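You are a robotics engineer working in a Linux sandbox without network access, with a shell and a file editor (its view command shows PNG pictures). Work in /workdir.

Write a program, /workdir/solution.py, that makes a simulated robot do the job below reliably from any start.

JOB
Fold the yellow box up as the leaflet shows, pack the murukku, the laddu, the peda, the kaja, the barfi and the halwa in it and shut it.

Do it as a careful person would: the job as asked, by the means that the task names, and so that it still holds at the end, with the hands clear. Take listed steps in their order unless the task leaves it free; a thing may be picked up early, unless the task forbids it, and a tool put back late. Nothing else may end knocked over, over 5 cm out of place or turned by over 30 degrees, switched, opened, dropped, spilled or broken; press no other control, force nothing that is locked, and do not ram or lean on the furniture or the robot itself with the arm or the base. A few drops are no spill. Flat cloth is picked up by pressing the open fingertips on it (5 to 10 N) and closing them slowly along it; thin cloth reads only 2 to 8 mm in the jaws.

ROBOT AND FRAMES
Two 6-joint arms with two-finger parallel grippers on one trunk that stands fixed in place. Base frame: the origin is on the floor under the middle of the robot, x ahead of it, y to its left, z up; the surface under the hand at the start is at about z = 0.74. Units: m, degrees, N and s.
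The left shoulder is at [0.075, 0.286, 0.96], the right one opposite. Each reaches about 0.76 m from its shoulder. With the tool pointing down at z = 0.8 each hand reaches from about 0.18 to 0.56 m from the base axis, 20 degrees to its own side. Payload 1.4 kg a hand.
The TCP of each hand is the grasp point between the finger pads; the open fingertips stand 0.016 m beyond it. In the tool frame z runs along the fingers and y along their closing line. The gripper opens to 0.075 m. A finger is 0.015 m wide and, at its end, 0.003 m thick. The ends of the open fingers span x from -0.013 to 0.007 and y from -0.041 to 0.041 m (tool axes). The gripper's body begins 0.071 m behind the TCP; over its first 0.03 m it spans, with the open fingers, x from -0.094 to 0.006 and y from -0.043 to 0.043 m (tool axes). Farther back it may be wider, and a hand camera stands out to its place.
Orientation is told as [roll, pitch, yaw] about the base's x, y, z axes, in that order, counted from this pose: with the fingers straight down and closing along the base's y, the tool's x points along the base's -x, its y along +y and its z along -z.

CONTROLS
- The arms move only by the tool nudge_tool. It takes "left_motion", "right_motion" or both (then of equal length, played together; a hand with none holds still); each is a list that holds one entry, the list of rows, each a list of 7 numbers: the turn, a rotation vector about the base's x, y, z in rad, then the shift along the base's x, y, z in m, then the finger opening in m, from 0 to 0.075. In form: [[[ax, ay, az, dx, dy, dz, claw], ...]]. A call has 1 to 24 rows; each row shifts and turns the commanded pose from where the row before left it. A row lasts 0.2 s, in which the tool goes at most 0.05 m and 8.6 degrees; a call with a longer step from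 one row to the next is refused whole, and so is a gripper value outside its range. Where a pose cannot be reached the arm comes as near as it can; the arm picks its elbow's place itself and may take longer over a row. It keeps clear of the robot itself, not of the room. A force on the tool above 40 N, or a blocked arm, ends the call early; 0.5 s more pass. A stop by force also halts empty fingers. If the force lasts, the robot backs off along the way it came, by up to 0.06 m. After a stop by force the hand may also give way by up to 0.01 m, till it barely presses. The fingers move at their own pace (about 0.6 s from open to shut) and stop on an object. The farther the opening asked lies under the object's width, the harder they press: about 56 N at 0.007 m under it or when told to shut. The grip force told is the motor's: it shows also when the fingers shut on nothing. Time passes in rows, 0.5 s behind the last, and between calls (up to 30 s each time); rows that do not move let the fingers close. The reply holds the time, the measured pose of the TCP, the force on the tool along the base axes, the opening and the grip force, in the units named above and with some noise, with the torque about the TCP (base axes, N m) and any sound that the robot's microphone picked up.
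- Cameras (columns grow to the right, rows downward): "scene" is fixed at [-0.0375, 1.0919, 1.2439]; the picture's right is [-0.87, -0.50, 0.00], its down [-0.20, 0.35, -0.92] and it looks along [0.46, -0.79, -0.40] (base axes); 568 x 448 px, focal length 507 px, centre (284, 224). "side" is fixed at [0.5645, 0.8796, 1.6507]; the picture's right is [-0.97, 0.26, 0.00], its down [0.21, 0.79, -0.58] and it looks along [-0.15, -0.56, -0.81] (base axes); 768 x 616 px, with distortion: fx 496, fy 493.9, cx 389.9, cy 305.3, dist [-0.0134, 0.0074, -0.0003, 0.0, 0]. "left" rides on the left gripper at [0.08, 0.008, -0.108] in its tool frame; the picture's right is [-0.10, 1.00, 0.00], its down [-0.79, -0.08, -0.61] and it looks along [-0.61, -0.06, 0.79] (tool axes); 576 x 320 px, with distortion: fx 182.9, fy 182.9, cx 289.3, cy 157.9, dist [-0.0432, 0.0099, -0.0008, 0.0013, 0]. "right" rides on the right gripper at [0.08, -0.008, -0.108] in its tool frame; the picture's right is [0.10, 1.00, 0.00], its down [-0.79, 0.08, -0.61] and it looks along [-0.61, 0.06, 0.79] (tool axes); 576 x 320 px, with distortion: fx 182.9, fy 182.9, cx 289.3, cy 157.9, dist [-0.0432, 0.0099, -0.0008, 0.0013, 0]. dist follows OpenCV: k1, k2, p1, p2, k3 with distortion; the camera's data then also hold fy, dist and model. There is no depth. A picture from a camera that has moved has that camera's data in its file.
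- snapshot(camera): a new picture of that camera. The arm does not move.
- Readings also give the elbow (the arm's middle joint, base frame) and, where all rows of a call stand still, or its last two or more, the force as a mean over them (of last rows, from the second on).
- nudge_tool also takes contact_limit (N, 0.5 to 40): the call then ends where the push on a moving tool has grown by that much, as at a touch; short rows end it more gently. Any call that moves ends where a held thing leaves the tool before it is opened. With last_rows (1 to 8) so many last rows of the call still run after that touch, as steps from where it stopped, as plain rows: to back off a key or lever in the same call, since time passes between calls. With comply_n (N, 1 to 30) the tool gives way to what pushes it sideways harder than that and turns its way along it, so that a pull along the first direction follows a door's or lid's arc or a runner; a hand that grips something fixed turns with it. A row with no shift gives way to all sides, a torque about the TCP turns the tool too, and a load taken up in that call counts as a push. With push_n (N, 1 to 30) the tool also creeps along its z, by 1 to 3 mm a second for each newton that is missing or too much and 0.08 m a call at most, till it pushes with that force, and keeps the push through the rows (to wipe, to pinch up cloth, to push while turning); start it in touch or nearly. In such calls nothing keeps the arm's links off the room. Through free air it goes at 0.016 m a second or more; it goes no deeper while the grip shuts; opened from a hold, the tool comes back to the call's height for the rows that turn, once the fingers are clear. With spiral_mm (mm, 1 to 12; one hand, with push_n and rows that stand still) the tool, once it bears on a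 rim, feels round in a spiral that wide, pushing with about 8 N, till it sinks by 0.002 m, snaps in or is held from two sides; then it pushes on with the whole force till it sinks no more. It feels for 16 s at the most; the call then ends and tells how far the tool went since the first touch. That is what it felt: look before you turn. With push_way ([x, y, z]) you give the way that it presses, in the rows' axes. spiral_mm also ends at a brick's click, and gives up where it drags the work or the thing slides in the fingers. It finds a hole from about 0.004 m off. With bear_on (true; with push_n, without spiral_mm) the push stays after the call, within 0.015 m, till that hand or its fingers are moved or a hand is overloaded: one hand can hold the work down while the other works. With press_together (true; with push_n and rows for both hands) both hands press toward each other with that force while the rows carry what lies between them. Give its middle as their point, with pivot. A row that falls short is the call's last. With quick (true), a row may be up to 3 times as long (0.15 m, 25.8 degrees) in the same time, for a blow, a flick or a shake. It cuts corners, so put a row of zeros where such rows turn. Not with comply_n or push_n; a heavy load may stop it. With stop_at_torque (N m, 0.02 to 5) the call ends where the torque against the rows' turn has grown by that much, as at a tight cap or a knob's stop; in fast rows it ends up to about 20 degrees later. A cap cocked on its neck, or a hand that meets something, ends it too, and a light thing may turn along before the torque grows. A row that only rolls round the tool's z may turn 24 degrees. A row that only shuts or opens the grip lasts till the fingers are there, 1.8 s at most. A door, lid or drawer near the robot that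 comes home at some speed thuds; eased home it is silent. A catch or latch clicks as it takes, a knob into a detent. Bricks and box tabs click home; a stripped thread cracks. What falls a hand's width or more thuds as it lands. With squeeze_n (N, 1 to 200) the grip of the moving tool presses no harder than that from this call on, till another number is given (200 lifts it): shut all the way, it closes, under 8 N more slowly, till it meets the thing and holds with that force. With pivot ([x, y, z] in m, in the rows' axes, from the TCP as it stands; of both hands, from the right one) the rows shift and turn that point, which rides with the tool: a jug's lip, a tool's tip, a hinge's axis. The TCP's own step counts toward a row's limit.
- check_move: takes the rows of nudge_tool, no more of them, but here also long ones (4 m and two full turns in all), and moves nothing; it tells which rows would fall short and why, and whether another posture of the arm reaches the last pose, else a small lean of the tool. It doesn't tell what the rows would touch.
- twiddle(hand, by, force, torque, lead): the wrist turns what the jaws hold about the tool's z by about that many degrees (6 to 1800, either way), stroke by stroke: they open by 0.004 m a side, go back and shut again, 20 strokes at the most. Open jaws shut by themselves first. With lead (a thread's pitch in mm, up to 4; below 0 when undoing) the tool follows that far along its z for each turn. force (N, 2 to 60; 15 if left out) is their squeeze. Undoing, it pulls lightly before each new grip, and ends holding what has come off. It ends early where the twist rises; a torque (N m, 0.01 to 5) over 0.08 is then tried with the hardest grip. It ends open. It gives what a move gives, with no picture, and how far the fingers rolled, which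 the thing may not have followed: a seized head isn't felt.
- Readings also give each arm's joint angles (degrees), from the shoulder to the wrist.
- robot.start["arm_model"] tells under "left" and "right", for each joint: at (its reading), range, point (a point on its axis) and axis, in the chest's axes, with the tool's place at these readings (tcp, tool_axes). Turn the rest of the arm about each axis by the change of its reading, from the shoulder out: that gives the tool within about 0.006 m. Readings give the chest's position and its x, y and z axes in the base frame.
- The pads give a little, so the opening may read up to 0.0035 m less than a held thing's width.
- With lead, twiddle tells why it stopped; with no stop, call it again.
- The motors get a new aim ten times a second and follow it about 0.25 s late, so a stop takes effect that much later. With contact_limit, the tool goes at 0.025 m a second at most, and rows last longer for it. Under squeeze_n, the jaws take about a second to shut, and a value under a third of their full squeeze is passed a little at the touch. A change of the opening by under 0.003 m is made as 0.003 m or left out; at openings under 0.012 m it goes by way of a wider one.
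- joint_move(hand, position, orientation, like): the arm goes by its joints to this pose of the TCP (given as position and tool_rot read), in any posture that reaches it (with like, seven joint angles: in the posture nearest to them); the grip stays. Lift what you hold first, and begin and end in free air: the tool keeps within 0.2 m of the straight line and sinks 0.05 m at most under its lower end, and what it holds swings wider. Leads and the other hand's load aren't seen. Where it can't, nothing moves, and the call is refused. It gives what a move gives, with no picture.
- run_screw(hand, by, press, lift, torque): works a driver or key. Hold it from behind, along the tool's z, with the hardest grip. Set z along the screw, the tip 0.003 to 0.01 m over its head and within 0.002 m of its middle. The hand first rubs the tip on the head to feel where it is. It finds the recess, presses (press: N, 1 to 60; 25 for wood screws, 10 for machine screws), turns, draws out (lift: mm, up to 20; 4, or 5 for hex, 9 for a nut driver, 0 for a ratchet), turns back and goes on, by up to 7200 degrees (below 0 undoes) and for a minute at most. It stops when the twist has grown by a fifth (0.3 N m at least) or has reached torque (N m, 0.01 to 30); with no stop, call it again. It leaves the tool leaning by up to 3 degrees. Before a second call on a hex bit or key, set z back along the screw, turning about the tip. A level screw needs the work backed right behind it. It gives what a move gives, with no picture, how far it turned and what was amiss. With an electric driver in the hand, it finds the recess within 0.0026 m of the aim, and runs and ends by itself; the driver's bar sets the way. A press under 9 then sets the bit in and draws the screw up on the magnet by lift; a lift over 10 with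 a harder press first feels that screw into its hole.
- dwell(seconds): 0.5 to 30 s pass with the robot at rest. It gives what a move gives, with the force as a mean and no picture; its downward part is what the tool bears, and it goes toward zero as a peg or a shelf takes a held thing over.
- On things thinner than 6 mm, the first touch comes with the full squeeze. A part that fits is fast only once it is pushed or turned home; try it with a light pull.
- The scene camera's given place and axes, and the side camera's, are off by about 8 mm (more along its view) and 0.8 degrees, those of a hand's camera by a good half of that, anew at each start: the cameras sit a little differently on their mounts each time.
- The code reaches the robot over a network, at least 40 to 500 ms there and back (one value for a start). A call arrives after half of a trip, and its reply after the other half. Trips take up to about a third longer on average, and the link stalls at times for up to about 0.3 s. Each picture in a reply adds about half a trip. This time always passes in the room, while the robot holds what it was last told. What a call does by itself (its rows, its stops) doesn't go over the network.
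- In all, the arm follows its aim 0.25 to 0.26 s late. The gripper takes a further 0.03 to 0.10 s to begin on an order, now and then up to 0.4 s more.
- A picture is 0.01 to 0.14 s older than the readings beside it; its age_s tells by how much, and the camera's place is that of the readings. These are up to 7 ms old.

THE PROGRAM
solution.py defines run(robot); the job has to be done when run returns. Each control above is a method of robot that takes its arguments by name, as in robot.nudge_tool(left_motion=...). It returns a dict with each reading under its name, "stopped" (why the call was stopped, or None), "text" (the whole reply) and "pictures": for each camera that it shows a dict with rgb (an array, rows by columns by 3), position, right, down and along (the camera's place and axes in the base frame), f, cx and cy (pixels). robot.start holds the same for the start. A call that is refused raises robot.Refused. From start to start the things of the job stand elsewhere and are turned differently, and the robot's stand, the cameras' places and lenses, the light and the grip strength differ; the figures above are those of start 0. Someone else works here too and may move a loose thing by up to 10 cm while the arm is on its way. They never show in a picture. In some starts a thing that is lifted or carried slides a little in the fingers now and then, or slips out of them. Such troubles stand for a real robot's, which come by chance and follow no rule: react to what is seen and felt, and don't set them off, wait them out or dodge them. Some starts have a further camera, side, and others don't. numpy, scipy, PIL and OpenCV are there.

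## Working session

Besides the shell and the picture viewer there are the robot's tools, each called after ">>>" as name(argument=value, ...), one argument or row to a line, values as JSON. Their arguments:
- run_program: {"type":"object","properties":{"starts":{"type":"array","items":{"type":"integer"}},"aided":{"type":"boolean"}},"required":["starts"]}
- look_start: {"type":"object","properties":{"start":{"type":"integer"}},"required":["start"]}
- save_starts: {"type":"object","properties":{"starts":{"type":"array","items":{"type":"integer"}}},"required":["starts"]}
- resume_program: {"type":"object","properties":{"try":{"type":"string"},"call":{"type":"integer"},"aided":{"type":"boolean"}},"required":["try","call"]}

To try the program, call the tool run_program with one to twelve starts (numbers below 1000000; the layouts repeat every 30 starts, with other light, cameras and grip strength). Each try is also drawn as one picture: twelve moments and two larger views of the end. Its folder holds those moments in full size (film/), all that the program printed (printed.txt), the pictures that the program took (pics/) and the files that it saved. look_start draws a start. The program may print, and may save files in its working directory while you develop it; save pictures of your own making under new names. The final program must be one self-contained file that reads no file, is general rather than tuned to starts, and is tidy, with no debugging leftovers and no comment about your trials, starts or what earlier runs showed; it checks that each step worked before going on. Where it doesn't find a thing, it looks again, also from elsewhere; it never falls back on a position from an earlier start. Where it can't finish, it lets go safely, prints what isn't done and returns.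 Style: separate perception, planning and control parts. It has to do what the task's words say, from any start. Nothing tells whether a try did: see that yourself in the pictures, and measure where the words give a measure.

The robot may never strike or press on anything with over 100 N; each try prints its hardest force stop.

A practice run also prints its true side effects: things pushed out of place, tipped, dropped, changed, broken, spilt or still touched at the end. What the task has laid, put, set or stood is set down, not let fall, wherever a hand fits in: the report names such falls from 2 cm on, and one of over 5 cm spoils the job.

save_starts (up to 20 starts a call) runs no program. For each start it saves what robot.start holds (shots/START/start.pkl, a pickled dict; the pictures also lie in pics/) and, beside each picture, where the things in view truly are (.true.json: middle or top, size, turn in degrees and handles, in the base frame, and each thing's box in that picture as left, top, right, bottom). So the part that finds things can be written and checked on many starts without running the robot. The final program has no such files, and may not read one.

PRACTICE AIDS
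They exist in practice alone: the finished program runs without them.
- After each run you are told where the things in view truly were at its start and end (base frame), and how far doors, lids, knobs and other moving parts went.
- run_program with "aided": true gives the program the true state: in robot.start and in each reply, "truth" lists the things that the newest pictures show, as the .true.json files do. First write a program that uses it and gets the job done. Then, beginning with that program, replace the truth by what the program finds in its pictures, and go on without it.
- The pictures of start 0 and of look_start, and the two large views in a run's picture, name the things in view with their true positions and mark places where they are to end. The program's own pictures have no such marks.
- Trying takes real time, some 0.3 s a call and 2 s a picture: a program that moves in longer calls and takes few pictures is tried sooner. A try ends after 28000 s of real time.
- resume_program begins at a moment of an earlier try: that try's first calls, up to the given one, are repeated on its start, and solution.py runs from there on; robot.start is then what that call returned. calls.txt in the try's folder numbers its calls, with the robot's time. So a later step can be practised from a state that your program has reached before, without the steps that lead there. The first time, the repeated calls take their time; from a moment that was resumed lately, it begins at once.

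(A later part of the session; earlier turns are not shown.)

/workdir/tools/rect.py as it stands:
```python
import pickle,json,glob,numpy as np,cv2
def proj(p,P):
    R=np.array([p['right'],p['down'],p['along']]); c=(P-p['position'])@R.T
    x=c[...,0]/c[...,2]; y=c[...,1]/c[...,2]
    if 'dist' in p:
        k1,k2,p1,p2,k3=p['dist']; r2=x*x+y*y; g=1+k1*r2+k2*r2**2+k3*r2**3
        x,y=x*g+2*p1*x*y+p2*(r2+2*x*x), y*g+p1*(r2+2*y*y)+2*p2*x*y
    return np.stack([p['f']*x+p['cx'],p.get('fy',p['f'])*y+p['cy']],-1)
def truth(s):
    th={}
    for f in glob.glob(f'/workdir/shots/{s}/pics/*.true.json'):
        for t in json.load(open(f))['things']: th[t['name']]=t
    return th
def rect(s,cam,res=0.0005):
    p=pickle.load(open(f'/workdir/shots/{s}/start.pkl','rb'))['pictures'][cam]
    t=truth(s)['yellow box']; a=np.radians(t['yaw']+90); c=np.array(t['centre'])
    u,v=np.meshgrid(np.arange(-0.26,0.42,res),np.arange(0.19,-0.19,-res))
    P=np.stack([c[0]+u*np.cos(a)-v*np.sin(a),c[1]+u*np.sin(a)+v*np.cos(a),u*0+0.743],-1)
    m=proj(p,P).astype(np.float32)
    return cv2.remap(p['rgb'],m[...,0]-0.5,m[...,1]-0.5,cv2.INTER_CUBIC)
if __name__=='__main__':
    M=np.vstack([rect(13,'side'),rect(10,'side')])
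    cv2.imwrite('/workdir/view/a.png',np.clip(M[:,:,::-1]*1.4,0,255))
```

View /workdir/view/a.png

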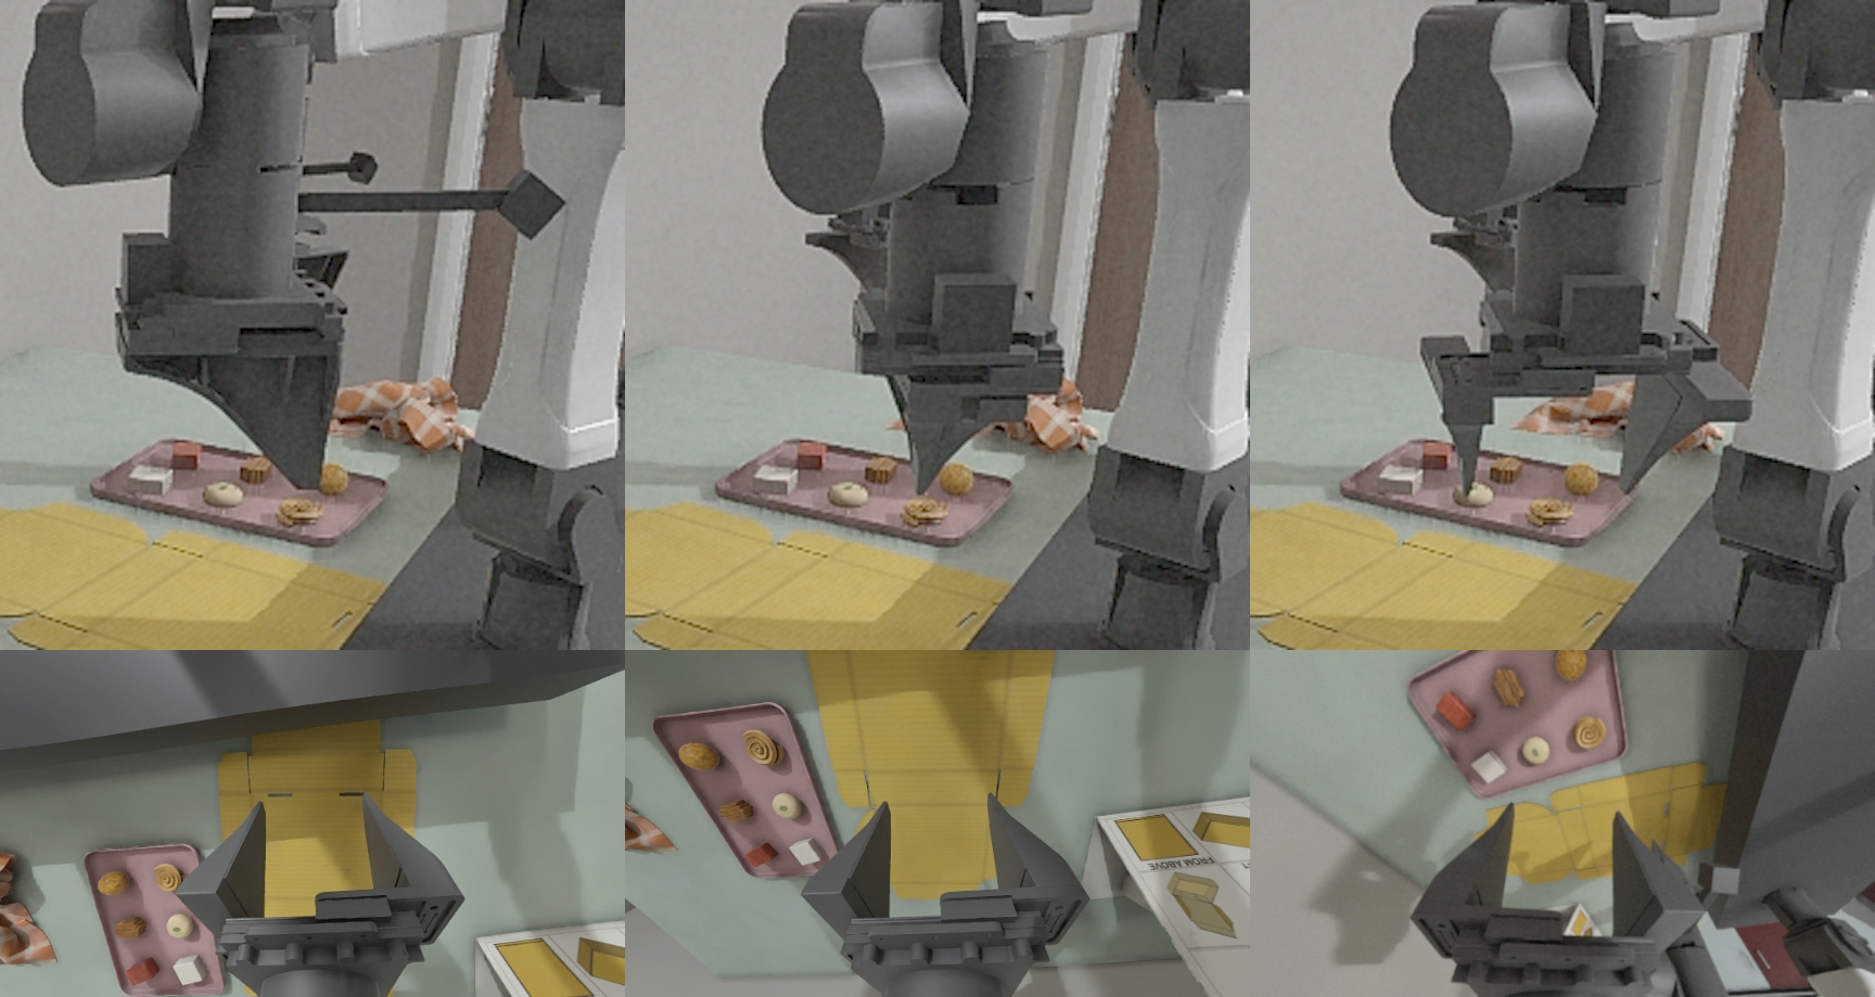

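```bash
cd /workdir
cat > dev/lib.py <<'E'
import time, json, pickle
import numpy as np
from scipy.spatial.transform import Rotation as Rot
np.set_printoptions(precision=4, suppress=True, linewidth=200)
R0 = np.diag([-1.0, 1.0, -1.0])
HANDS = ('left', 'right')
TIP = np.array([-0.003, 0, 0.016])
def rpy2R(r): return Rot.from_euler('xyz', r, degrees=True).as_matrix() @ R0
def R2rpy(R): return Rot.from_matrix(R @ R0).as_euler('xyz', degrees=True)
def rot(axis, deg):
    a = np.array(axis, float); return Rot.from_rotvec(a / np.linalg.norm(a) * np.radians(deg)).as_matrix()
def rotvec(R): return Rot.from_matrix(R).as_rotvec()
X, Y, Z = np.eye(3)
J = [0, 1, 3, 4, 5, 6]
class Kin:
    def __init__(s, m, chest):
        s.at = np.array(m['at'])[J]; s.rng = np.array(m['range'])[J]
        s.pt = np.array(m['point'])[J] + chest; s.ax = np.array(m['axis'])[J]
        s.ax /= np.linalg.norm(s.ax, axis=1)[:, None]
        s.tcp = np.array(m['tcp']) + chest; s.R = Rot.from_matrix(np.array(m['tool_axes']).T).as_matrix()
    def chain(s, q):
        R = np.eye(3); t = np.zeros(3); A = []; P = []
        Rs = Rot.from_rotvec(s.ax * np.radians(q - s.at)[:, None]).as_matrix()
        for a, p, Ri in zip(s.ax, s.pt, Rs):
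            A.append(R @ a); P.append(R @ p + t)
            t = t + R @ (p - Ri @ p); R = R @ Ri
        return R @ s.R, R @ s.tcp + t, np.array(A), np.array(P)
    def fk(s, q): return s.chain(q)[:2]
    def ik(s, R, p, q0=None):
        q = np.array(s.at if q0 is None else q0, float)
        for i in range(60):
            Rc, pc, A, P = s.chain(q)
            e = np.r_[p - pc, 0.2 * rotvec(R @ Rc.T)]
            if np.linalg.norm(e) < 1e-5: break
            Jm = np.vstack([np.cross(A, pc - P).T, 0.2 * A.T])
            d = np.degrees(np.linalg.solve(Jm.T @ Jm + 1e-5 * np.eye(6), Jm.T @ e))
            q = np.clip(q + d * min(1, 20 / np.abs(d).max()), s.rng[:, 0] + 2, s.rng[:, 1] - 2)
        return q, np.linalg.norm(e)
class Bot:
    def __init__(s, robot, model=None):
        s.r = robot; s.last = robot.start; s.log = []; s.T = {}
        s.p = {}; s.R = {}; s.g = {}
        for h in HANDS: s.sync(h); s.g[h] = s.last[h + '_grip_width']
        s.note(robot.start); s.out = open('log.txt', 'w')
    def say(s, *a): print(*a, file=s.out, flush=True)
    def note(s, r):
        s.now = {t['name'].replace('yellow box ', ''): t for t in r.get('truth', [])}; s.T.update(s.now)
    def sync(s, h): s.p[h] = s.pos(h); s.R[h] = s.ori(h)
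    def pos(s, h): return np.array(s.last[h + '_position'])
    def ori(s, h): return rpy2R(s.last[h + '_tool_rot'])
    def tip(s, h, at=TIP): return s.pos(h) + s.ori(h) @ at
    def angles(s):
        b = s.now.get('yellow box', {})
        return f"box {b.get('centre')} {b.get('yaw')} t{b.get('tilt')} " + ' '.join(f"{''.join(w[0] for w in n.split())}={t['now']:.0f}" for n, t in s.now.items() if abs(t.get('now', 0)) > 0.4)
    def rows(s, h, way, step, at, turn=0.13):
        """way: list of (point, R, grip); point is where the tool point 'at' goes"""
        rows = []
        for p, R, g in way:
            R = s.R[h] if R is None else R; a0 = s.p[h] + s.R[h] @ at; p = a0 if p is None else np.array(p); g = s.g[h] if g is None else g
            rv = rotvec(R @ s.R[h].T); Ra = s.R[h]; g0 = s.g[h]
            n = max(1, int(np.ceil(max(np.linalg.norm(p - a0) / step, np.linalg.norm(rv) / turn))))
            for i in range(1, n + 1):
                Ri = Rot.from_rotvec(rv * i / n).as_matrix() @ Ra; pi = a0 + (p - a0) * i / n - Ri @ at
                rows.append([*map(float, rv / n), *map(float, pi - s.p[h]), float(g)]); s.p[h] = pi; s.R[h] = Ri
            s.g[h] = g
        return rows
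    def play(s, rows, still=0, tag='', **kw):
        n = max(map(len, rows.values())) + still
        rows = {h: r + [[0, 0, 0, 0, 0, 0, float(s.g[h])]] * (n - len(r)) for h, r in rows.items()}
        for i in range(0, n, 24):
            s.last = s.r.nudge_tool(**{h + '_motion': [r[i:i + 24]] for h, r in rows.items()}, **kw)
            if s.last['stopped']: break
        s.note(s.last)
        extra = {k: v for k, v in s.last.items() if not k.startswith(('left_', 'right_', 'chest', 'left j', 'right j')) and k not in ('text', 't', 'truth', 'pictures') and v}
        for h in rows:
            s.say(f"t{s.last['t']:.0f} {tag} {h[0]} tip {s.tip(h)*1000} err {np.round((s.pos(h)-s.p[h])*1000,1)} rot {np.round(np.degrees(rotvec(s.ori(h)@s.R[h].T)),1)} F {s.last[h+'_force']} g {s.last[h+'_grip_width']*1000:.1f}".replace('  ', ' '), s.angles(), extra or '')
        return s.last
    def go(s, h, p=None, R=None, g=None, step=0.03, still=0, at=TIP, tag='', **kw):
        return s.play({h: s.rows(h, [(p, R, g)], step, at)}, still, tag, **kw)
    def path(s, h, way, step=0.03, still=0, at=TIP, tag='', **kw):
        return s.play({h: s.rows(h, way, step, at)}, still, tag, **kw)
    def snap(s, cam):
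        r = s.r.snapshot(camera=cam); s.note(r); s.say('snap', cam, s.angles())
        return r['pictures'][cam]
    def boxframe(s):
        t = s.T['yellow box']; Rb = rot(Z, t['yaw'] + 90); c = np.array([*t['centre'][:2], 0.74])
        return Rb, (lambda u, v, z: c + Rb @ np.array([u, v, z]))
E
cat dev/lib.py > solution.py; cat >> solution.py <<'E'
def run(robot):
    b = Bot(robot); Rb, B = b.boxframe()
    kin = {h: Kin(robot.start['arm_model'][h], np.array(robot.start['chest position'])) for h in HANDS}
    rng = np.random.default_rng(1); data = []
    park = {'left': [0.25, 0.42, 1.0], 'right': [0.28, -0.35, 0.98]}
    b.go('right', park['right'], R0)
    for h in HANDS:
        n = 0; base = kin[h].pt[0]; q = kin[h].at
        for k in range(3000):
            p = B(rng.uniform(-0.1, 0.2), rng.uniform(-0.2, 0.1), rng.uniform(0.05, 0.17))
            az = np.degrees(np.arctan2(*(p - base)[1::-1]))
            R = rot(Z, az) @ rot(Y, rng.uniform(-35, 20)) @ rot(X, rng.uniform(-35, 35)) @ rot(Z, rng.uniform(-100, 100)) @ R0
            cam = p + R @ [0.08, 0, -0.124]; d = R @ [-0.3, 0, 0.95]; hit = cam + d * (0.74 - cam[2]) / d[2]
            if cam[0] < 0.22 or p[0] < 0.27 or cam[2] < 0.88 or np.linalg.norm(hit - B(0.06, 0, 0)) > 0.12: continue
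            ok = True; qq = q; rv = rotvec(R @ b.R[h].T); a0 = b.p[h] + b.R[h] @ TIP
            for f in (0.2, 0.4, 0.6, 0.8, 1):
                Ri = Rot.from_rotvec(rv * f).as_matrix() @ b.R[h]
                qq, e = kin[h].ik(Ri, a0 + (p - a0) * f - Ri @ TIP, qq)
                if e > 1e-3: ok = False; break
            if not ok: continue
            q = qq; r = b.go(h, p, R, 0.075 if n % 2 else 0.0, still=3)
            if np.linalg.norm(b.pos(h) - b.p[h]) > 0.012: b.sync(h)
            data.append((h, {k: v for k, v in r.items() if k not in ('truth', 'text')}, b.snap(h), b.p[h].copy(), b.R[h].copy()))
            n += 1
            if n == 30: break
        b.go(h, b.tip(h) + [0, 0, 0.04]); b.go(h, park[h], R0); b.sync(h)
    pickle.dump((robot.start, data), open('cal.pkl', 'wb'))
E
cp solution.py dev/exp_cal.py
```

```text
(no output)
```

>>> run_program(
  starts=[0,13,9],
  aided=true,
)

```text
start 0: the program ran to its end; ended at 249 s after 127 calls; force stops 0; side effects: none; picture: runs/004_start0/film.png
truly, at the start (base frame, m): yellow box middle [0.322, 0.145, 0.741], turned -96.0 degrees; murukku middle [0.346, -0.096, 0.753], turned -106.0 degrees; yellow box inside top [0.323, 0.144, 0.743], turned -96.0 degrees; laddu middle [0.344, -0.186, 0.761], turned -99.0 degrees; peda middle [0.432, -0.097, 0.753], turned -92.0 degrees; kaja middle [0.43, -0.187, 0.753], turned -85.0 degrees; barfi middle [0.518, -0.099, 0.753], turned -78.0 degrees; halwa middle [0.516, -0.189, 0.754], turned -71.0 degrees; yellow box right side middle [0.309, 0.023, 0.741], turned to 0.0 degrees (shut 90.0, open 0.0); pink tray middle [0.431, -0.142, 0.747], turned -91.0 degrees; yellow box right front ear middle [0.197, 0.035, 0.741], turned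 to -0.0 degrees (shut 90.0, open 0.0); yellow box front wall middle [0.21, 0.156, 0.741], turned to -0.0 degrees (shut 90.0, open 0.0); yellow box wall top middle [0.181, 0.159, 0.741], turned to -0.0 degrees (shut 90.0, open 0.0); yellow box inner wall middle [0.153, 0.162, 0.741], turned to -0.0 degrees (shut 90.0, open 0.0); yellow box right back ear middle [0.42, 0.012, 0.741], turned to 0.0 degrees (shut 90.0, open 0.0); dishcloth middle [0.356, -0.447, 0.759], its own corners [[0.314, -0.424, 0.741], [0.311, -0.503, 0.747], [0.453, -0.494, 0.742], [0.5, -0.372, 0.741]], 27% lying open
truly, at the end (base frame, m): yellow box middle [0.322, 0.145, 0.741], turned -96.0 degrees; murukku middle [0.346, -0.096, 0.753], turned -106.0 degrees; yellow box inside top [0.323, 0.144, 0.743], turned -96.0 degrees; laddu middle [0.344, -0.186, 0.761], turned -99.0 degrees; peda middle [0.432, -0.097, 0.753], turned -92.0 degrees; kaja middle [0.43, -0.187, 0.753], turned -85.0 degrees; barfi middle [0.518, -0.099, 0.753], turned -78.0 degrees; halwa middle [0.516, -0.189, 0.754], turned -71.0 degrees; dishcloth middle [0.356, -0.447, 0.759], its own corners [[0.314, -0.424, 0.741], [0.311, -0.503, 0.747], [0.453, -0.494, 0.742], [0.5, -0.372, 0.741]], 27% lying open; yellow box left front ear middle [0.222, 0.277, 0.741], turned to -0.0 degrees (shut 90.0, open 0.0); yellow box left side middle [0.334, 0.266, 0.741], turned to 0.0 degrees (shut 90.0, open 0.0); pink tray middle [0.431, -0.142, 0.747], turned -91.0 degrees; yellow box left back ear middle [0.445, 0.255, 0.741], turned to 0.0 degrees (shut 90.0, open 0.0); yellow box front wall middle [0.21, 0.156, 0.741], turned to -0.0 degrees (shut 90.0, open 0.0); yellow box wall top middle [0.181, 0.159, 0.741], turned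 to -0.0 degrees (shut 90.0, open 0.0); yellow box inner wall middle [0.153, 0.162, 0.741], turned to -0.0 degrees (shut 90.0, open 0.0)
truly, parts that move: yellow box right side turns from 90 (shut) to 0 (open) degrees: 0 at the start, 0 to 0 on the way, 0 at the end; yellow box right front ear turns from 90 (shut) to 0 (open) degrees: -0 at the start, -0 to -0 on the way, -0 at the end; yellow box front wall turns from 90 (shut) to 0 (open) degrees: -0 at the start, -0 to -0 on the way, -0 at the end; yellow box wall top turns from 90 (shut) to 0 (open) degrees: -0 at the start, -0 to -0 on the way, -0 at the end; yellow box inner wall turns from 90 (shut) to 0 (open) degrees: -0 at the start, -0 to -0 on the way, -0 at the end; yellow box right back ear turns from 90 (shut) to 0 (open) degrees: 0 at the start, 0 to 0 on the way, 0 at the end; yellow box back wall turns from 90 (shut) to 0 (open) degrees: -0 at the start, -0 to -0 on the way, -0 at the end; yellow box left back ear turns from 90 (shut) to 0 (open) degrees: 0 at the start, 0 to 0 on the way, 0 at the end

start 13: the program crashed; ended at 0 s after 1 calls; force stops 0; side effects: none; picture: runs/004_start13/film.png
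truly, at the start (base frame, m): yellow box middle [0.382, 0.035, 0.741], turned -88.0 degrees; murukku middle [0.414, -0.193, 0.753], turned -103.0 degrees; yellow box inside top [0.384, 0.035, 0.743], turned -88.0 degrees; laddu middle [0.416, -0.283, 0.761], turned -96.0 degrees; peda middle [0.5, -0.19, 0.753], turned -89.0 degrees; kaja middle [0.502, -0.28, 0.753], turned -82.0 degrees; barfi middle [0.585, -0.188, 0.753], turned -75.0 degrees; halwa middle [0.588, -0.278, 0.754], turned -68.0 degrees; yellow box front wall middle [0.27, 0.03, 0.741], turned to -0.0 degrees (shut 90.0, open 0.0); yellow box wall top middle [0.241, 0.029, 0.741], turned to -0.0 degrees (shut 90.0, open 0.0); yellow box inner wall middle [0.213, 0.028, 0.741], turned to -0.0 degrees (shut 90.0, open 0.0); yellow box right front ear middle [0.275, -0.092, 0.741], turned to -0.0 degrees (shut 90.0, open 0.0); yellow box left front ear middle [0.265, 0.152, 0.741], turned to -0.0 degrees (shut 90.0, open 0.0); yellow box right side middle [0.387, -0.087, 0.741], turned to 0.0 degrees (shut 90.0, open 0.0); yellow box left side middle [0.378, 0.157, 0.741], turned to 0.0 degrees (shut 90.0, open 0.0); dishcloth middle [0.406, -0.546, 0.759], its own corners [[0.365, -0.524, 0.741], [0.361, -0.603, 0.747], [0.503, -0.594, 0.742], [0.55, -0.471, 0.741]], 27% lying open
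truly, at the end (base frame, m): yellow box middle [0.382, 0.035, 0.741], turned -88.0 degrees; murukku middle [0.414, -0.193, 0.753], turned -103.0 degrees; yellow box inside top [0.384, 0.035, 0.743], turned -88.0 degrees; laddu middle [0.416, -0.283, 0.761], turned -96.0 degrees; peda middle [0.5, -0.19, 0.753], turned -89.0 degrees; kaja middle [0.502, -0.28, 0.753], turned -82.0 degrees; barfi middle [0.585, -0.188, 0.753], turned -75.0 degrees; halwa middle [0.588, -0.278, 0.754], turned -68.0 degrees; yellow box front wall middle [0.27, 0.03, 0.741], turned to -0.0 degrees (shut 90.0, open 0.0); yellow box wall top middle [0.241, 0.029, 0.741], turned to -0.0 degrees (shut 90.0, open 0.0); yellow box inner wall middle [0.213, 0.028, 0.741], turned to -0.0 degrees (shut 90.0, open 0.0); yellow box right front ear middle [0.275, -0.092, 0.741], turned to -0.0 degrees (shut 90.0, open 0.0); yellow box left front ear middle [0.265, 0.152, 0.741], turned to -0.0 degrees (shut 90.0, open 0.0); yellow box right side middle [0.387, -0.087, 0.741], turned to 0.0 degrees (shut 90.0, open 0.0); yellow box left side middle [0.378, 0.157, 0.741], turned to 0.0 degrees (shut 90.0, open 0.0); dishcloth middle [0.406, -0.546, 0.759], its own corners [[0.365, -0.524, 0.741], [0.361, -0.603, 0.747], [0.503, -0.594, 0.742], [0.55, -0.471, 0.741]], 27% lying open
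truly, parts that move: yellow box front wall turns from 90 (shut) to 0 (open) degrees: -0 at the start, -0 to -0 on the way, -0 at the end; yellow box wall top turns from 90 (shut) to 0 (open) degrees: -0 at the start, -0 to -0 on the way, -0 at the end; yellow box inner wall turns from 90 (shut) to 0 (open) degrees: -0 at the start, -0 to -0 on the way, -0 at the end; yellow box right front ear turns from 90 (shut) to 0 (open) degrees: -0 at the start, -0 to -0 on the way, -0 at the end; yellow box left front ear turns from 90 (shut) to 0 (open) degrees: -0 at the start, -0 to -0 on the way, -0 at the end; yellow box right side turns from 90 (shut) to 0 (open) degrees: 0 at the start, 0 to 0 on the way, 0 at the end; yellow box left side turns from 90 (shut) to 0 (open) degrees: 0 at the start, 0 to 0 on the way, 0 at the end
Traceback (most recent call last):
  File "solution.py", line 93, in run
    b.go('right', park['right'], R0)
    ~~~~^^^^^^^^^^^^^^^^^^^^^^^^^^^^
  File "solution.py", line 79, in go
    return s.play({h: s.rows(h, [(p, R, g)], step, at)}, still, tag, **kw)
           ~~~~~~^^^^^^^^^^^^^^^^^^^^^^^^^^^^^^^^^^^^^^^^^^^^^^^^^^^^^^^^^
  File "solution.py", line 71, in play
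    s.last = s.r.nudge_tool(**{h + '_motion': [r[i:i + 24]] for h, r in rows.items()}, **kw)
             ~~~~~~~~~~~~~~^^^^^^^^^^^^^^^^^^^^^^^^^^^^^^^^^^^^^^^^^^^^^^^^^^^^^^^^^^^^^^^^^
Refused: 0.0751 is not a number from 0 to 0.075

start 9: the program ran to its end; ended at 247 s after 129 calls; force stops 0; side effects: none; picture: runs/004_start9/film.png
truly, at the start (base frame, m): yellow box middle [0.363, 0.128, 0.741], turned -82.0 degrees; murukku middle [0.351, -0.092, 0.753], turned -106.0 degrees; yellow box inside top [0.364, 0.128, 0.743], turned -82.0 degrees; laddu middle [0.349, -0.181, 0.761], turned -99.0 degrees; peda middle [0.437, -0.093, 0.753], turned -92.0 degrees; kaja middle [0.435, -0.183, 0.753], turned -85.0 degrees; barfi middle [0.523, -0.095, 0.753], turned -78.0 degrees; halwa middle [0.521, -0.185, 0.754], turned -71.0 degrees; yellow box right front ear middle [0.267, -0.008, 0.741], turned to -0.0 degrees (shut 90.0, open 0.0); yellow box front wall middle [0.251, 0.113, 0.741], turned to -0.0 degrees (shut 90.0, open 0.0); yellow box wall top middle [0.223, 0.109, 0.741], turned to -0.0 degrees (shut 90.0, open 0.0); yellow box inner wall middle [0.195, 0.105, 0.741], turned to -0.0 degrees (shut 90.0, open 0.0); yellow box right side middle [0.379, 0.006, 0.741], turned to 0.0 degrees (shut 90.0, open 0.0); pink tray middle [0.436, -0.138, 0.747], turned -91.0 degrees; dishcloth middle [0.356, -0.447, 0.759], its own corners [[0.314, -0.424, 0.741], [0.311, -0.503, 0.747], [0.453, -0.494, 0.742], [0.5, -0.372, 0.741]], 27% lying open; yellow box left front ear middle [0.235, 0.234, 0.741], turned to -0.0 degrees (shut 90.0, open 0.0)
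truly, at the end (base frame, m): yellow box middle [0.363, 0.128, 0.741], turned -82.0 degrees; murukku middle [0.351, -0.092, 0.753], turned -106.0 degrees; yellow box inside top [0.364, 0.128, 0.743], turned -82.0 degrees; laddu middle [0.349, -0.181, 0.761], turned -99.0 degrees; peda middle [0.437, -0.093, 0.753], turned -92.0 degrees; kaja middle [0.435, -0.183, 0.753], turned -85.0 degrees; barfi middle [0.523, -0.095, 0.753], turned -78.0 degrees; halwa middle [0.521, -0.185, 0.754], turned -71.0 degrees; dishcloth middle [0.356, -0.447, 0.759], its own corners [[0.314, -0.424, 0.741], [0.311, -0.503, 0.747], [0.453, -0.494, 0.742], [0.5, -0.372, 0.741]], 27% lying open; yellow box left front ear middle [0.235, 0.234, 0.741], turned to -0.0 degrees (shut 90.0, open 0.0); yellow box left side middle [0.347, 0.249, 0.741], turned to 0.0 degrees (shut 90.0, open 0.0); pink tray middle [0.436, -0.138, 0.747], turned -91.0 degrees; yellow box left back ear middle [0.457, 0.263, 0.741], turned to 0.0 degrees (shut 90.0, open 0.0); yellow box right front ear middle [0.267, -0.008, 0.741], turned to -0.0 degrees (shut 90.0, open 0.0); yellow box front wall middle [0.251, 0.113, 0.741], turned to -0.0 degrees (shut 90.0, open 0.0); snack box leaflet middle [0.575, 0.609, 0.873], turned -97.0 degrees
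truly, parts that move: yellow box right front ear turns from 90 (shut) to 0 (open) degrees: -0 at the start, -0 to -0 on the way, -0 at the end; yellow box front wall turns from 90 (shut) to 0 (open) degrees: -0 at the start, -0 to -0 on the way, -0 at the end; yellow box wall top turns from 90 (shut) to 0 (open) degrees: -0 at the start, -0 to -0 on the way, -0 at the end; yellow box inner wall turns from 90 (shut) to 0 (open) degrees: -0 at the start, -0 to -0 on the way, -0 at the end; yellow box right side turns from 90 (shut) to 0 (open) degrees: 0 at the start, 0 to 0 on the way, 0 at the end; yellow box left front ear turns from 90 (shut) to 0 (open) degrees: -0 at the start, -0 to -0 on the way, -0 at the end; yellow box right back ear turns from 90 (shut) to 0 (open) degrees: 0 at the start, 0 to 0 on the way, 0 at the end; yellow box left back ear turns from 90 (shut) to 0 (open) degrees: 0 at the start, 0 to 0 on the way, 0 at the end
```

```bash
cd /workdir; ls runs runs/*13
```

```text
runs:
003_start0
004_start0
004_start13
004_start9

runs/004_start13:
film
film.png
log.txt
pics
printed.txt
solution.py
```

```bash
cd /workdir; sed -i "s/s.g\[h\] = s.last\[h + '_grip_width'\]/s.g[h] = float(np.clip(s.last[h + '_grip_width'], 0, 0.075))/" dev/lib.py
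cat > /tmp/g.py <<'E'
import sys; sys.path.insert(0,'/workdir/tools')
from rect import *
acc={}
for s in range(30):
    T=truth(s); c=np.array(T['yellow box']['centre'])
    d=c-np.array(T['yellow box wall top']['centre']); e=c-np.array(T['yellow box right side']['centre'])
    a=(np.arctan2(d[1],d[0])+np.arctan2(e[1],e[0])-np.pi/2)/2
    R=np.array([[np.cos(a),np.sin(a)],[-np.sin(a),np.cos(a)]])
    for n,t in T.items():
        if n.startswith('yellow box '):
            for k in ('centre','pivot','handles','top'):
                if k in t: acc.setdefault((n[11:],k),[]).append(R@(np.array(t[k]).ravel()[:2]-c[:2]))
for k,v in acc.items(): print(k,np.round(np.mean(v,0)*1000,1),len(v))
E
python3 /tmp/g.py; python3 -c "
import pickle,cv2,numpy as np
st,D=pickle.load(open('runs/004_start9/cal.pkl','rb'))
ims=[d[2]['rgb'] for d in D[::5]]
cv2.imwrite('view/a.png',np.vstack([np.hstack(ims[i*3:i*3+3]) for i in range(4)])[:,:,::-1])
"; head -40 runs/004_start9/log.txt | grep -v snap | cut -c1-110
```

```text
('inside', 'top') [1.7 0. ] 30
('right side', 'centre') [   0.  -122.2] 30
('right side', 'pivot') [  0.1 -96.5] 30
('right front ear', 'centre') [-112.5 -122. ] 30
('right front ear', 'pivot') [ -83.1 -122.7] 30
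('right front ear', 'handles') [-135.2 -117.7] 30
('front wall', 'centre') [-112.2    0. ] 30
('front wall', 'pivot') [-86.6   0.1] 30
('wall top', 'centre') [-141.2    0. ] 30
('wall top', 'pivot') [-1.375e+02  1.000e-01] 30
('inner wall', 'centre') [-1.695e+02  1.000e-01] 29
('inner wall', 'pivot') [-1.443e+02  1.000e-01] 29
('inner wall', 'handles') [-1.867e+02  1.000e-01] 29
('right back ear', 'centre') [ 111.6 -122.1] 8
('right back ear', 'pivot') [  82.9 -122.8] 8
('right back ear', 'handles') [ 133.7 -117.8] 8
('back wall', 'centre') [112.4   0. ] 12
('back wall', 'pivot') [86.8  0. ] 12
('right lid wing', 'centre') [ 223.4 -112.1] 1
('right lid wing', 'pivot') [219.5 -92.2] 1
('right lid wing', 'handles') [ 234.6 -127.3] 1
('left front ear', 'centre') [-112.4  122.1] 24
('left front ear', 'pivot') [-83.1 122.8] 24
('left front ear', 'handles') [-135.1  111.9] 24
('left side', 'centre') [  0.2 122.1] 17
('left side', 'pivot') [ 0.2 96.5] 17
t2 r tip [ 279.6648 -347.4093 970.7408] err [ 0.  2.6 -9.2] rot [ 0.2 1.2 -1.4] F [-0.4, 0.1, -0.7] g 75.0 box
t5 l tip [405.3652 223.1693 810.8426] err [0.9 3.2 3.6] rot [ 0.6 -1.1 0.2] F [-2.8, -0.3, -1.0] g 0.0 box [0.
t8 l tip [357.4557 167.5087 822.8079] err [ 0.7 3.2 -3.4] rot [1.1 0.9 1. ] F [2.3, 0.2, -0.6] g 75.0 box [0.3
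t10 l tip [426.3796 191.1139 866.617 ] err [ -4.2  1.2 -10.4] rot [-0.  1.3 -0.3] F [-0.6, 0.7, -1.1] g 0.0 bo
t13 l tip [478.519  98.7162 803.2286] err [2.4 5.1 4.1] rot [ 0.6 -0.7 1.1] F [-3.4, 1.4, -0.2] g 75.0 box [0.
t16 l tip [412.137 169.572 816.5554] err [ 3. -0.7 -8.9] rot [-0.4 0.6 -0.3] F [2.4, -0.1, -1.1] g 0.0 box [0.
t23 l tip [446.3178 148.0144 845.4277] err [-1.8 -0.1 -7. ] rot [-0.1 1.7 -1. ] F [2.6, -1.5, 0.3] g 75.0 box 
t28 l tip [385.9104 77.1992 798.6409] err [ 1.8 -4.  6.7] rot [-1.8 -0.3 0.5] F [0.4, -0.4, 0.3] g 0.0 box [0.
t32 l tip [366.8412 160.3307 787.2551] err [-0.7 2.8 -5.7] rot [ 1.6 0.7 -0.9] F [1.7, -0.5, -0.1] g 75.0 box 
t36 l tip [453.9805 126.4018 799.4808] err [0.1 1.1 5.8] rot [-1. -0.2 -0.3] F [-3.1, 1.4, 0.5] g 0.0 box [0.3
t40 l tip [466.8068 150.5089 812.2302] err [4.7 0.4 2.7] rot [ 1.2 -0.2 0.4] F [0.1, 0.2, 0.5] g 75.0 box [0.3
t45 l tip [446.7731 223.4808 823.5922] err [ 2.6 -0.6 -8.5] rot [-0.7 0.6 0.9] F [3.0, 0.7, -0.9] g 0.0 box [0
t48 l tip [349.7257 92.1591 846.9404] err [-1.1 1. -9.9] rot [ 0.2 1. -0.7] F [1.1, -0.4, -0.3] g 75.0 box [0.
t52 l tip [348.8323 99.7108 880.5164] err [ 0.5 0.7 -6. ] rot [ 1.8 0.3 -0.8] F [2.0, -1.1, 0.3] g 0.0 box [0.
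t58 l tip [320.9754 68.3611 828.9443] err [-2.  0.8 -6.3] rot [0.4 1.5 0.9] F [1.5, -1.2, 0.4] g 75.0 box [0.3
t62 l tip [395.6871 172.3505 867.5407] err [-3.2 -0.7 0.5] rot [-1.2 0. -1.1] F [-2.0, 1.5, 0.0] g 0.0 box [0.
t65 l tip [332.1193 93.6205 887.1892] err [1.8 2.2 3.9] rot [-0.6 -1.4 0.4] F [-1.5, 2.9, -0.7] g 75.0 box [0.
t69 l tip [383.32  25.1969 865.7574] err [ -4.4 -3.4 -10. ] rot [ 1.  1.8 -1.4] F [2.0, -2.0, -0.8] g 0.0 box 
t74 l tip [523.1049 171.4893 844.6766] err [-2.1 0.3 5.6] rot [ 0.8 -0.9 -0.6] F [-3.4, 0.7, -0.9] g 74.6 box 
t80 l tip [383.4895 138.07  821.6128] err [-2.1 0.8 -7.9] rot [-0.2 1.4 0.9] F [2.0, -1.6, 0.6] g 0.0 box [0.3
t83 l tip [383.1392 188.6437 830.0427] err [-1. -4.1 -5.8] rot [-0.2 1.6 -1.2] F [1.4, -0.7, -0.4] g 74.6 box 
```

View /workdir/view/a.png

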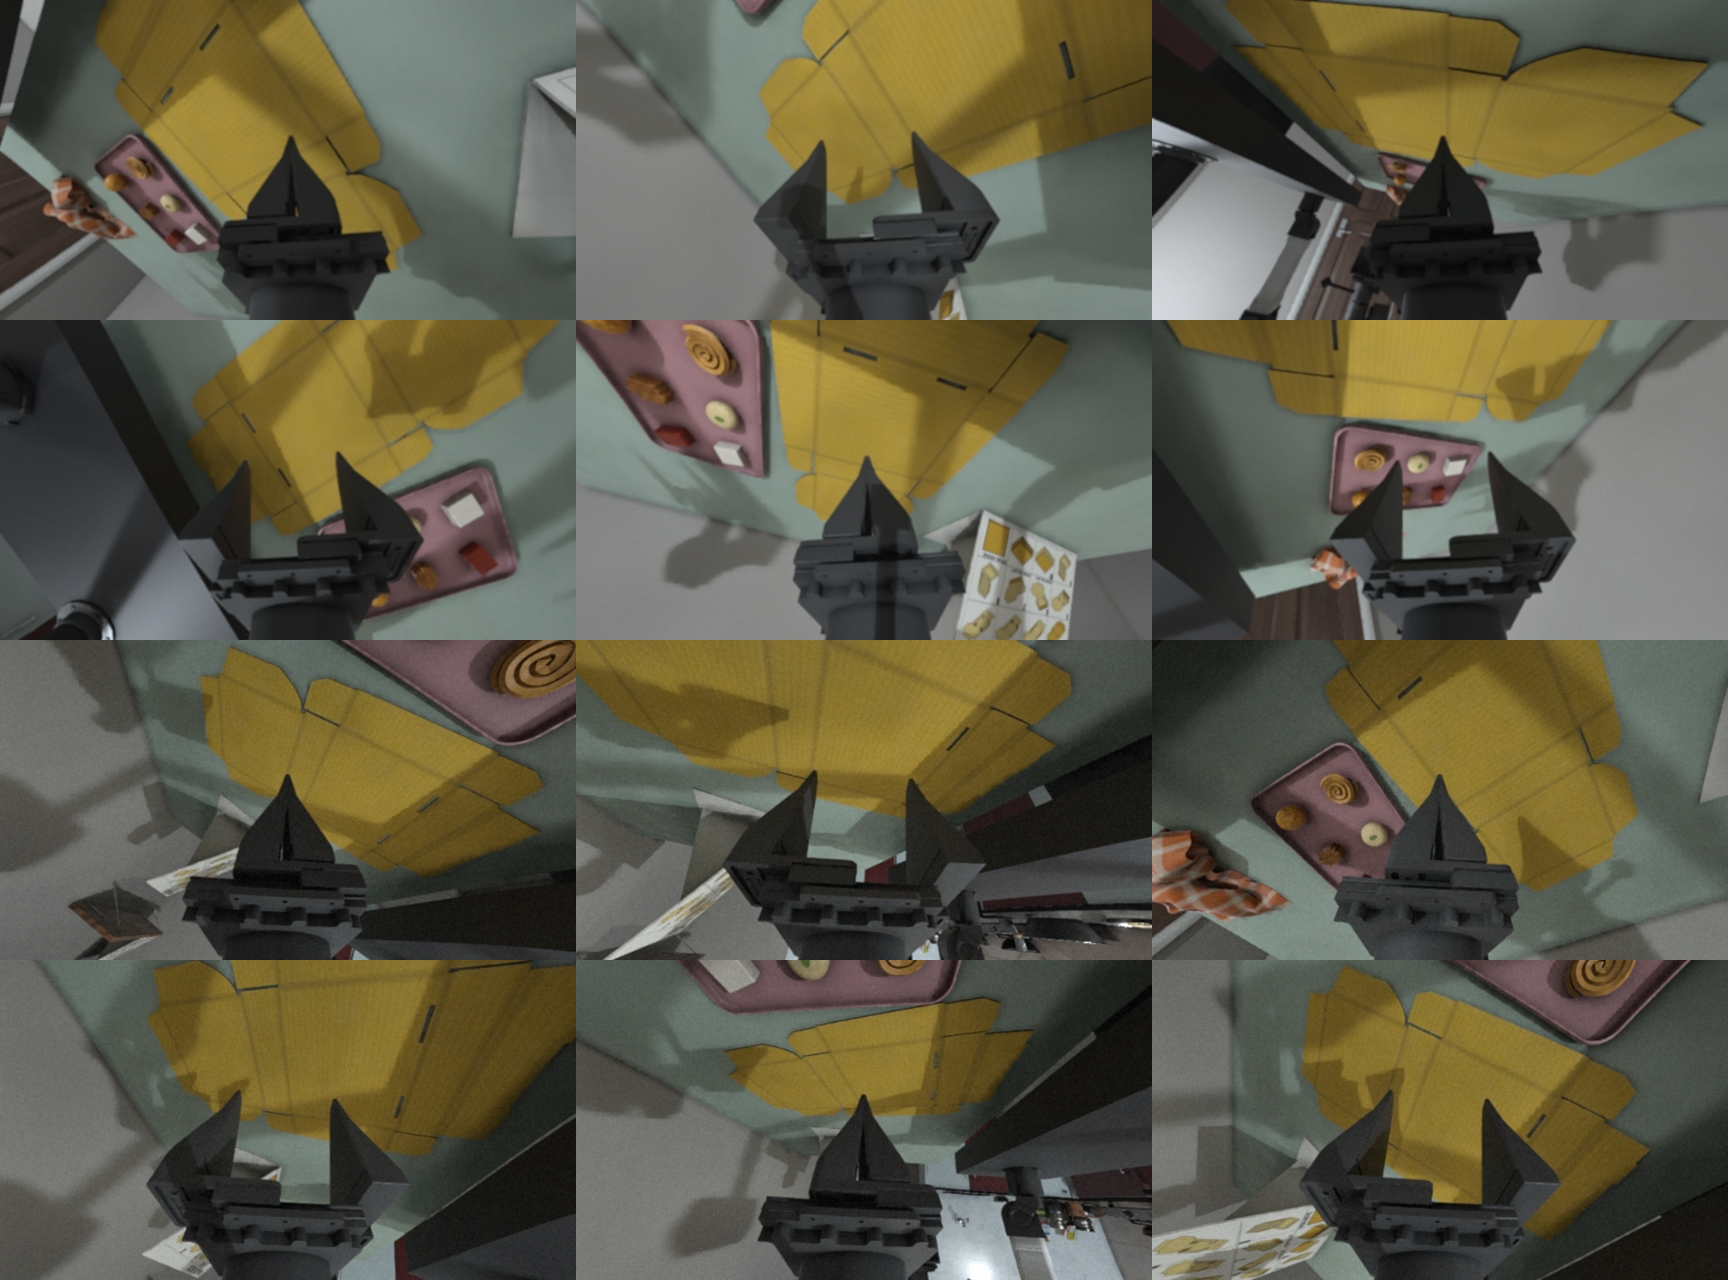

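```bash
cd /workdir
cat dev/lib.py > solution.py; cat >> solution.py <<'E'
def run(robot):
    b = Bot(robot); Rb, B = b.boxframe()
    F = np.array([-0.003, 0.0375, 0.016])
    RL = Rb @ rot(X, -35) @ R0
    b.go('left', B(0, 0.17, 0.12), RL, 0.075, at=F)
    RR = rot(Z, 55) @ rot(Y, -20) @ R0
    b.path('right', [(B(0, -0.04, 0.1), RR, 0), (B(0, -0.04, 0.02), RR, 0)])
    for z in (0.005, 0, -0.005, -0.01, -0.015, -0.02): b.go('right', B(0, -0.04, z), still=2, tag='press')
    b.go('left', B(0, 0.17, 0.02), at=F)
    for z in (0.005, 0, -0.005, -0.01, -0.015, -0.005): b.go('left', B(0, 0.17, z), at=F, still=2, tag='down')
    b.snap('left'); b.snap('right'); b.snap('left')
    for v in (0.155, 0.148, 0.142, 0.136): b.go('left', B(0, v, -0.005), at=F, step=0.004, still=2, tag='in')
    b.snap('left')
    for v, z in ((0.136, 0.004), (0.136, 0.012), (0.134, 0.02), (0.13, 0.028), (0.12, 0.03), (0.11, 0.03)):
        b.go('left', B(0, v, z), at=F, step=0.004, still=2, tag='up'); b.snap('left')
    b.snap('scene'); b.snap('left')
    for v in (0.12, 0.13, 0.16, 0.10, 0.16, 0.085, 0.16, 0.07, 0.16, 0.16):
        b.go('left', B(0, v, 0.03), at=F, step=0.01, still=2, tag='push')
    b.snap('left')
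E
```

```text
(no output)
```

>>> run_program(
  starts=[0],
  aided=true,
)

```text
start 0: the program ran to its end; ended at 70 s after 48 calls; force stops 0; side effects: snack box is still touched; picture: runs/005_start0/film.png
truly, at the start (base frame, m): yellow box middle [0.322, 0.145, 0.741], turned -96.0 degrees; murukku middle [0.346, -0.096, 0.753], turned -106.0 degrees; yellow box inside top [0.323, 0.144, 0.743], turned -96.0 degrees; laddu middle [0.344, -0.186, 0.761], turned -99.0 degrees; peda middle [0.432, -0.097, 0.753], turned -92.0 degrees; kaja middle [0.43, -0.187, 0.753], turned -85.0 degrees; barfi middle [0.518, -0.099, 0.753], turned -78.0 degrees; halwa middle [0.516, -0.189, 0.754], turned -71.0 degrees; yellow box right side middle [0.309, 0.023, 0.741], turned to 0.0 degrees (shut 90.0, open 0.0); pink tray middle [0.431, -0.142, 0.747], turned -91.0 degrees; yellow box right front ear middle [0.197, 0.035, 0.741], turned to -0.0 degrees (shut 90.0, open 0.0); yellow box front wall middle [0.21, 0.156, 0.741], turned to -0.0 degrees (shut 90.0, open 0.0); yellow box wall top middle [0.181, 0.159, 0.741], turned to -0.0 degrees (shut 90.0, open 0.0); yellow box inner wall middle [0.153, 0.162, 0.741], turned to -0.0 degrees (shut 90.0, open 0.0); yellow box right back ear middle [0.42, 0.012, 0.741], turned to 0.0 degrees (shut 90.0, open 0.0); dishcloth middle [0.356, -0.447, 0.759], its own corners [[0.314, -0.424, 0.741], [0.311, -0.503, 0.747], [0.453, -0.494, 0.742], [0.5, -0.372, 0.741]], 27% lying open
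truly, at the end (base frame, m): yellow box middle [0.322, 0.146, 0.741], turned -96.0 degrees; murukku middle [0.346, -0.096, 0.753], turned -106.0 degrees; yellow box inside top [0.324, 0.145, 0.743], turned -96.0 degrees; laddu middle [0.344, -0.186, 0.761], turned -99.0 degrees; peda middle [0.432, -0.097, 0.753], turned -92.0 degrees; kaja middle [0.43, -0.187, 0.753], turned -85.0 degrees; barfi middle [0.518, -0.099, 0.753], turned -78.0 degrees; halwa middle [0.516, -0.189, 0.754], turned -71.0 degrees; yellow box left side middle [0.334, 0.267, 0.741], turned to 0.0 degrees (shut 90.0, open 0.0); yellow box right side middle [0.31, 0.024, 0.741], turned to 0.0 degrees (shut 90.0, open 0.0); yellow box front wall middle [0.21, 0.157, 0.741], turned to -0.0 degrees (shut 90.0, open 0.0); yellow box back wall middle [0.434, 0.134, 0.741], turned to 0.0 degrees (shut 90.0, open 0.0); yellow box left back ear middle [0.445, 0.256, 0.741], turned to 0.0 degrees (shut 90.0, open 0.0); yellow box left front ear middle [0.222, 0.278, 0.742], turned to -0.0 degrees (shut 90.0, open 0.0); yellow box right front ear middle [0.198, 0.035, 0.742], turned to -0.0 degrees (shut 90.0, open 0.0); yellow box right back ear middle [0.421, 0.013, 0.741], turned to 0.0 degrees (shut 90.0, open 0.0)
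truly, parts that move: yellow box right side turns from 90 (shut) to 0 (open) degrees: 0 at the start, 0 to 0 on the way, 0 at the end; yellow box right front ear turns from 90 (shut) to 0 (open) degrees: -0 at the start, -0 to -0 on the way, -0 at the end; yellow box front wall turns from 90 (shut) to 0 (open) degrees: -0 at the start, -0 to -0 on the way, -0 at the end; yellow box wall top turns from 90 (shut) to 0 (open) degrees: -0 at the start, -0 to -0 on the way, -0 at the end; yellow box inner wall turns from 90 (shut) to 0 (open) degrees: -0 at the start, -0 to -0 on the way, -0 at the end; yellow box right back ear turns from 90 (shut) to 0 (open) degrees: 0 at the start, 0 to 0 on the way, 0 at the end; yellow box left side turns from 90 (shut) to 0 (open) degrees: 0 at the start, 0 to 0 on the way, 0 at the end; yellow box left front ear turns from 90 (shut) to 0 (open) degrees: -0 at the start, -0 to -0 on the way, -0 at the end
```

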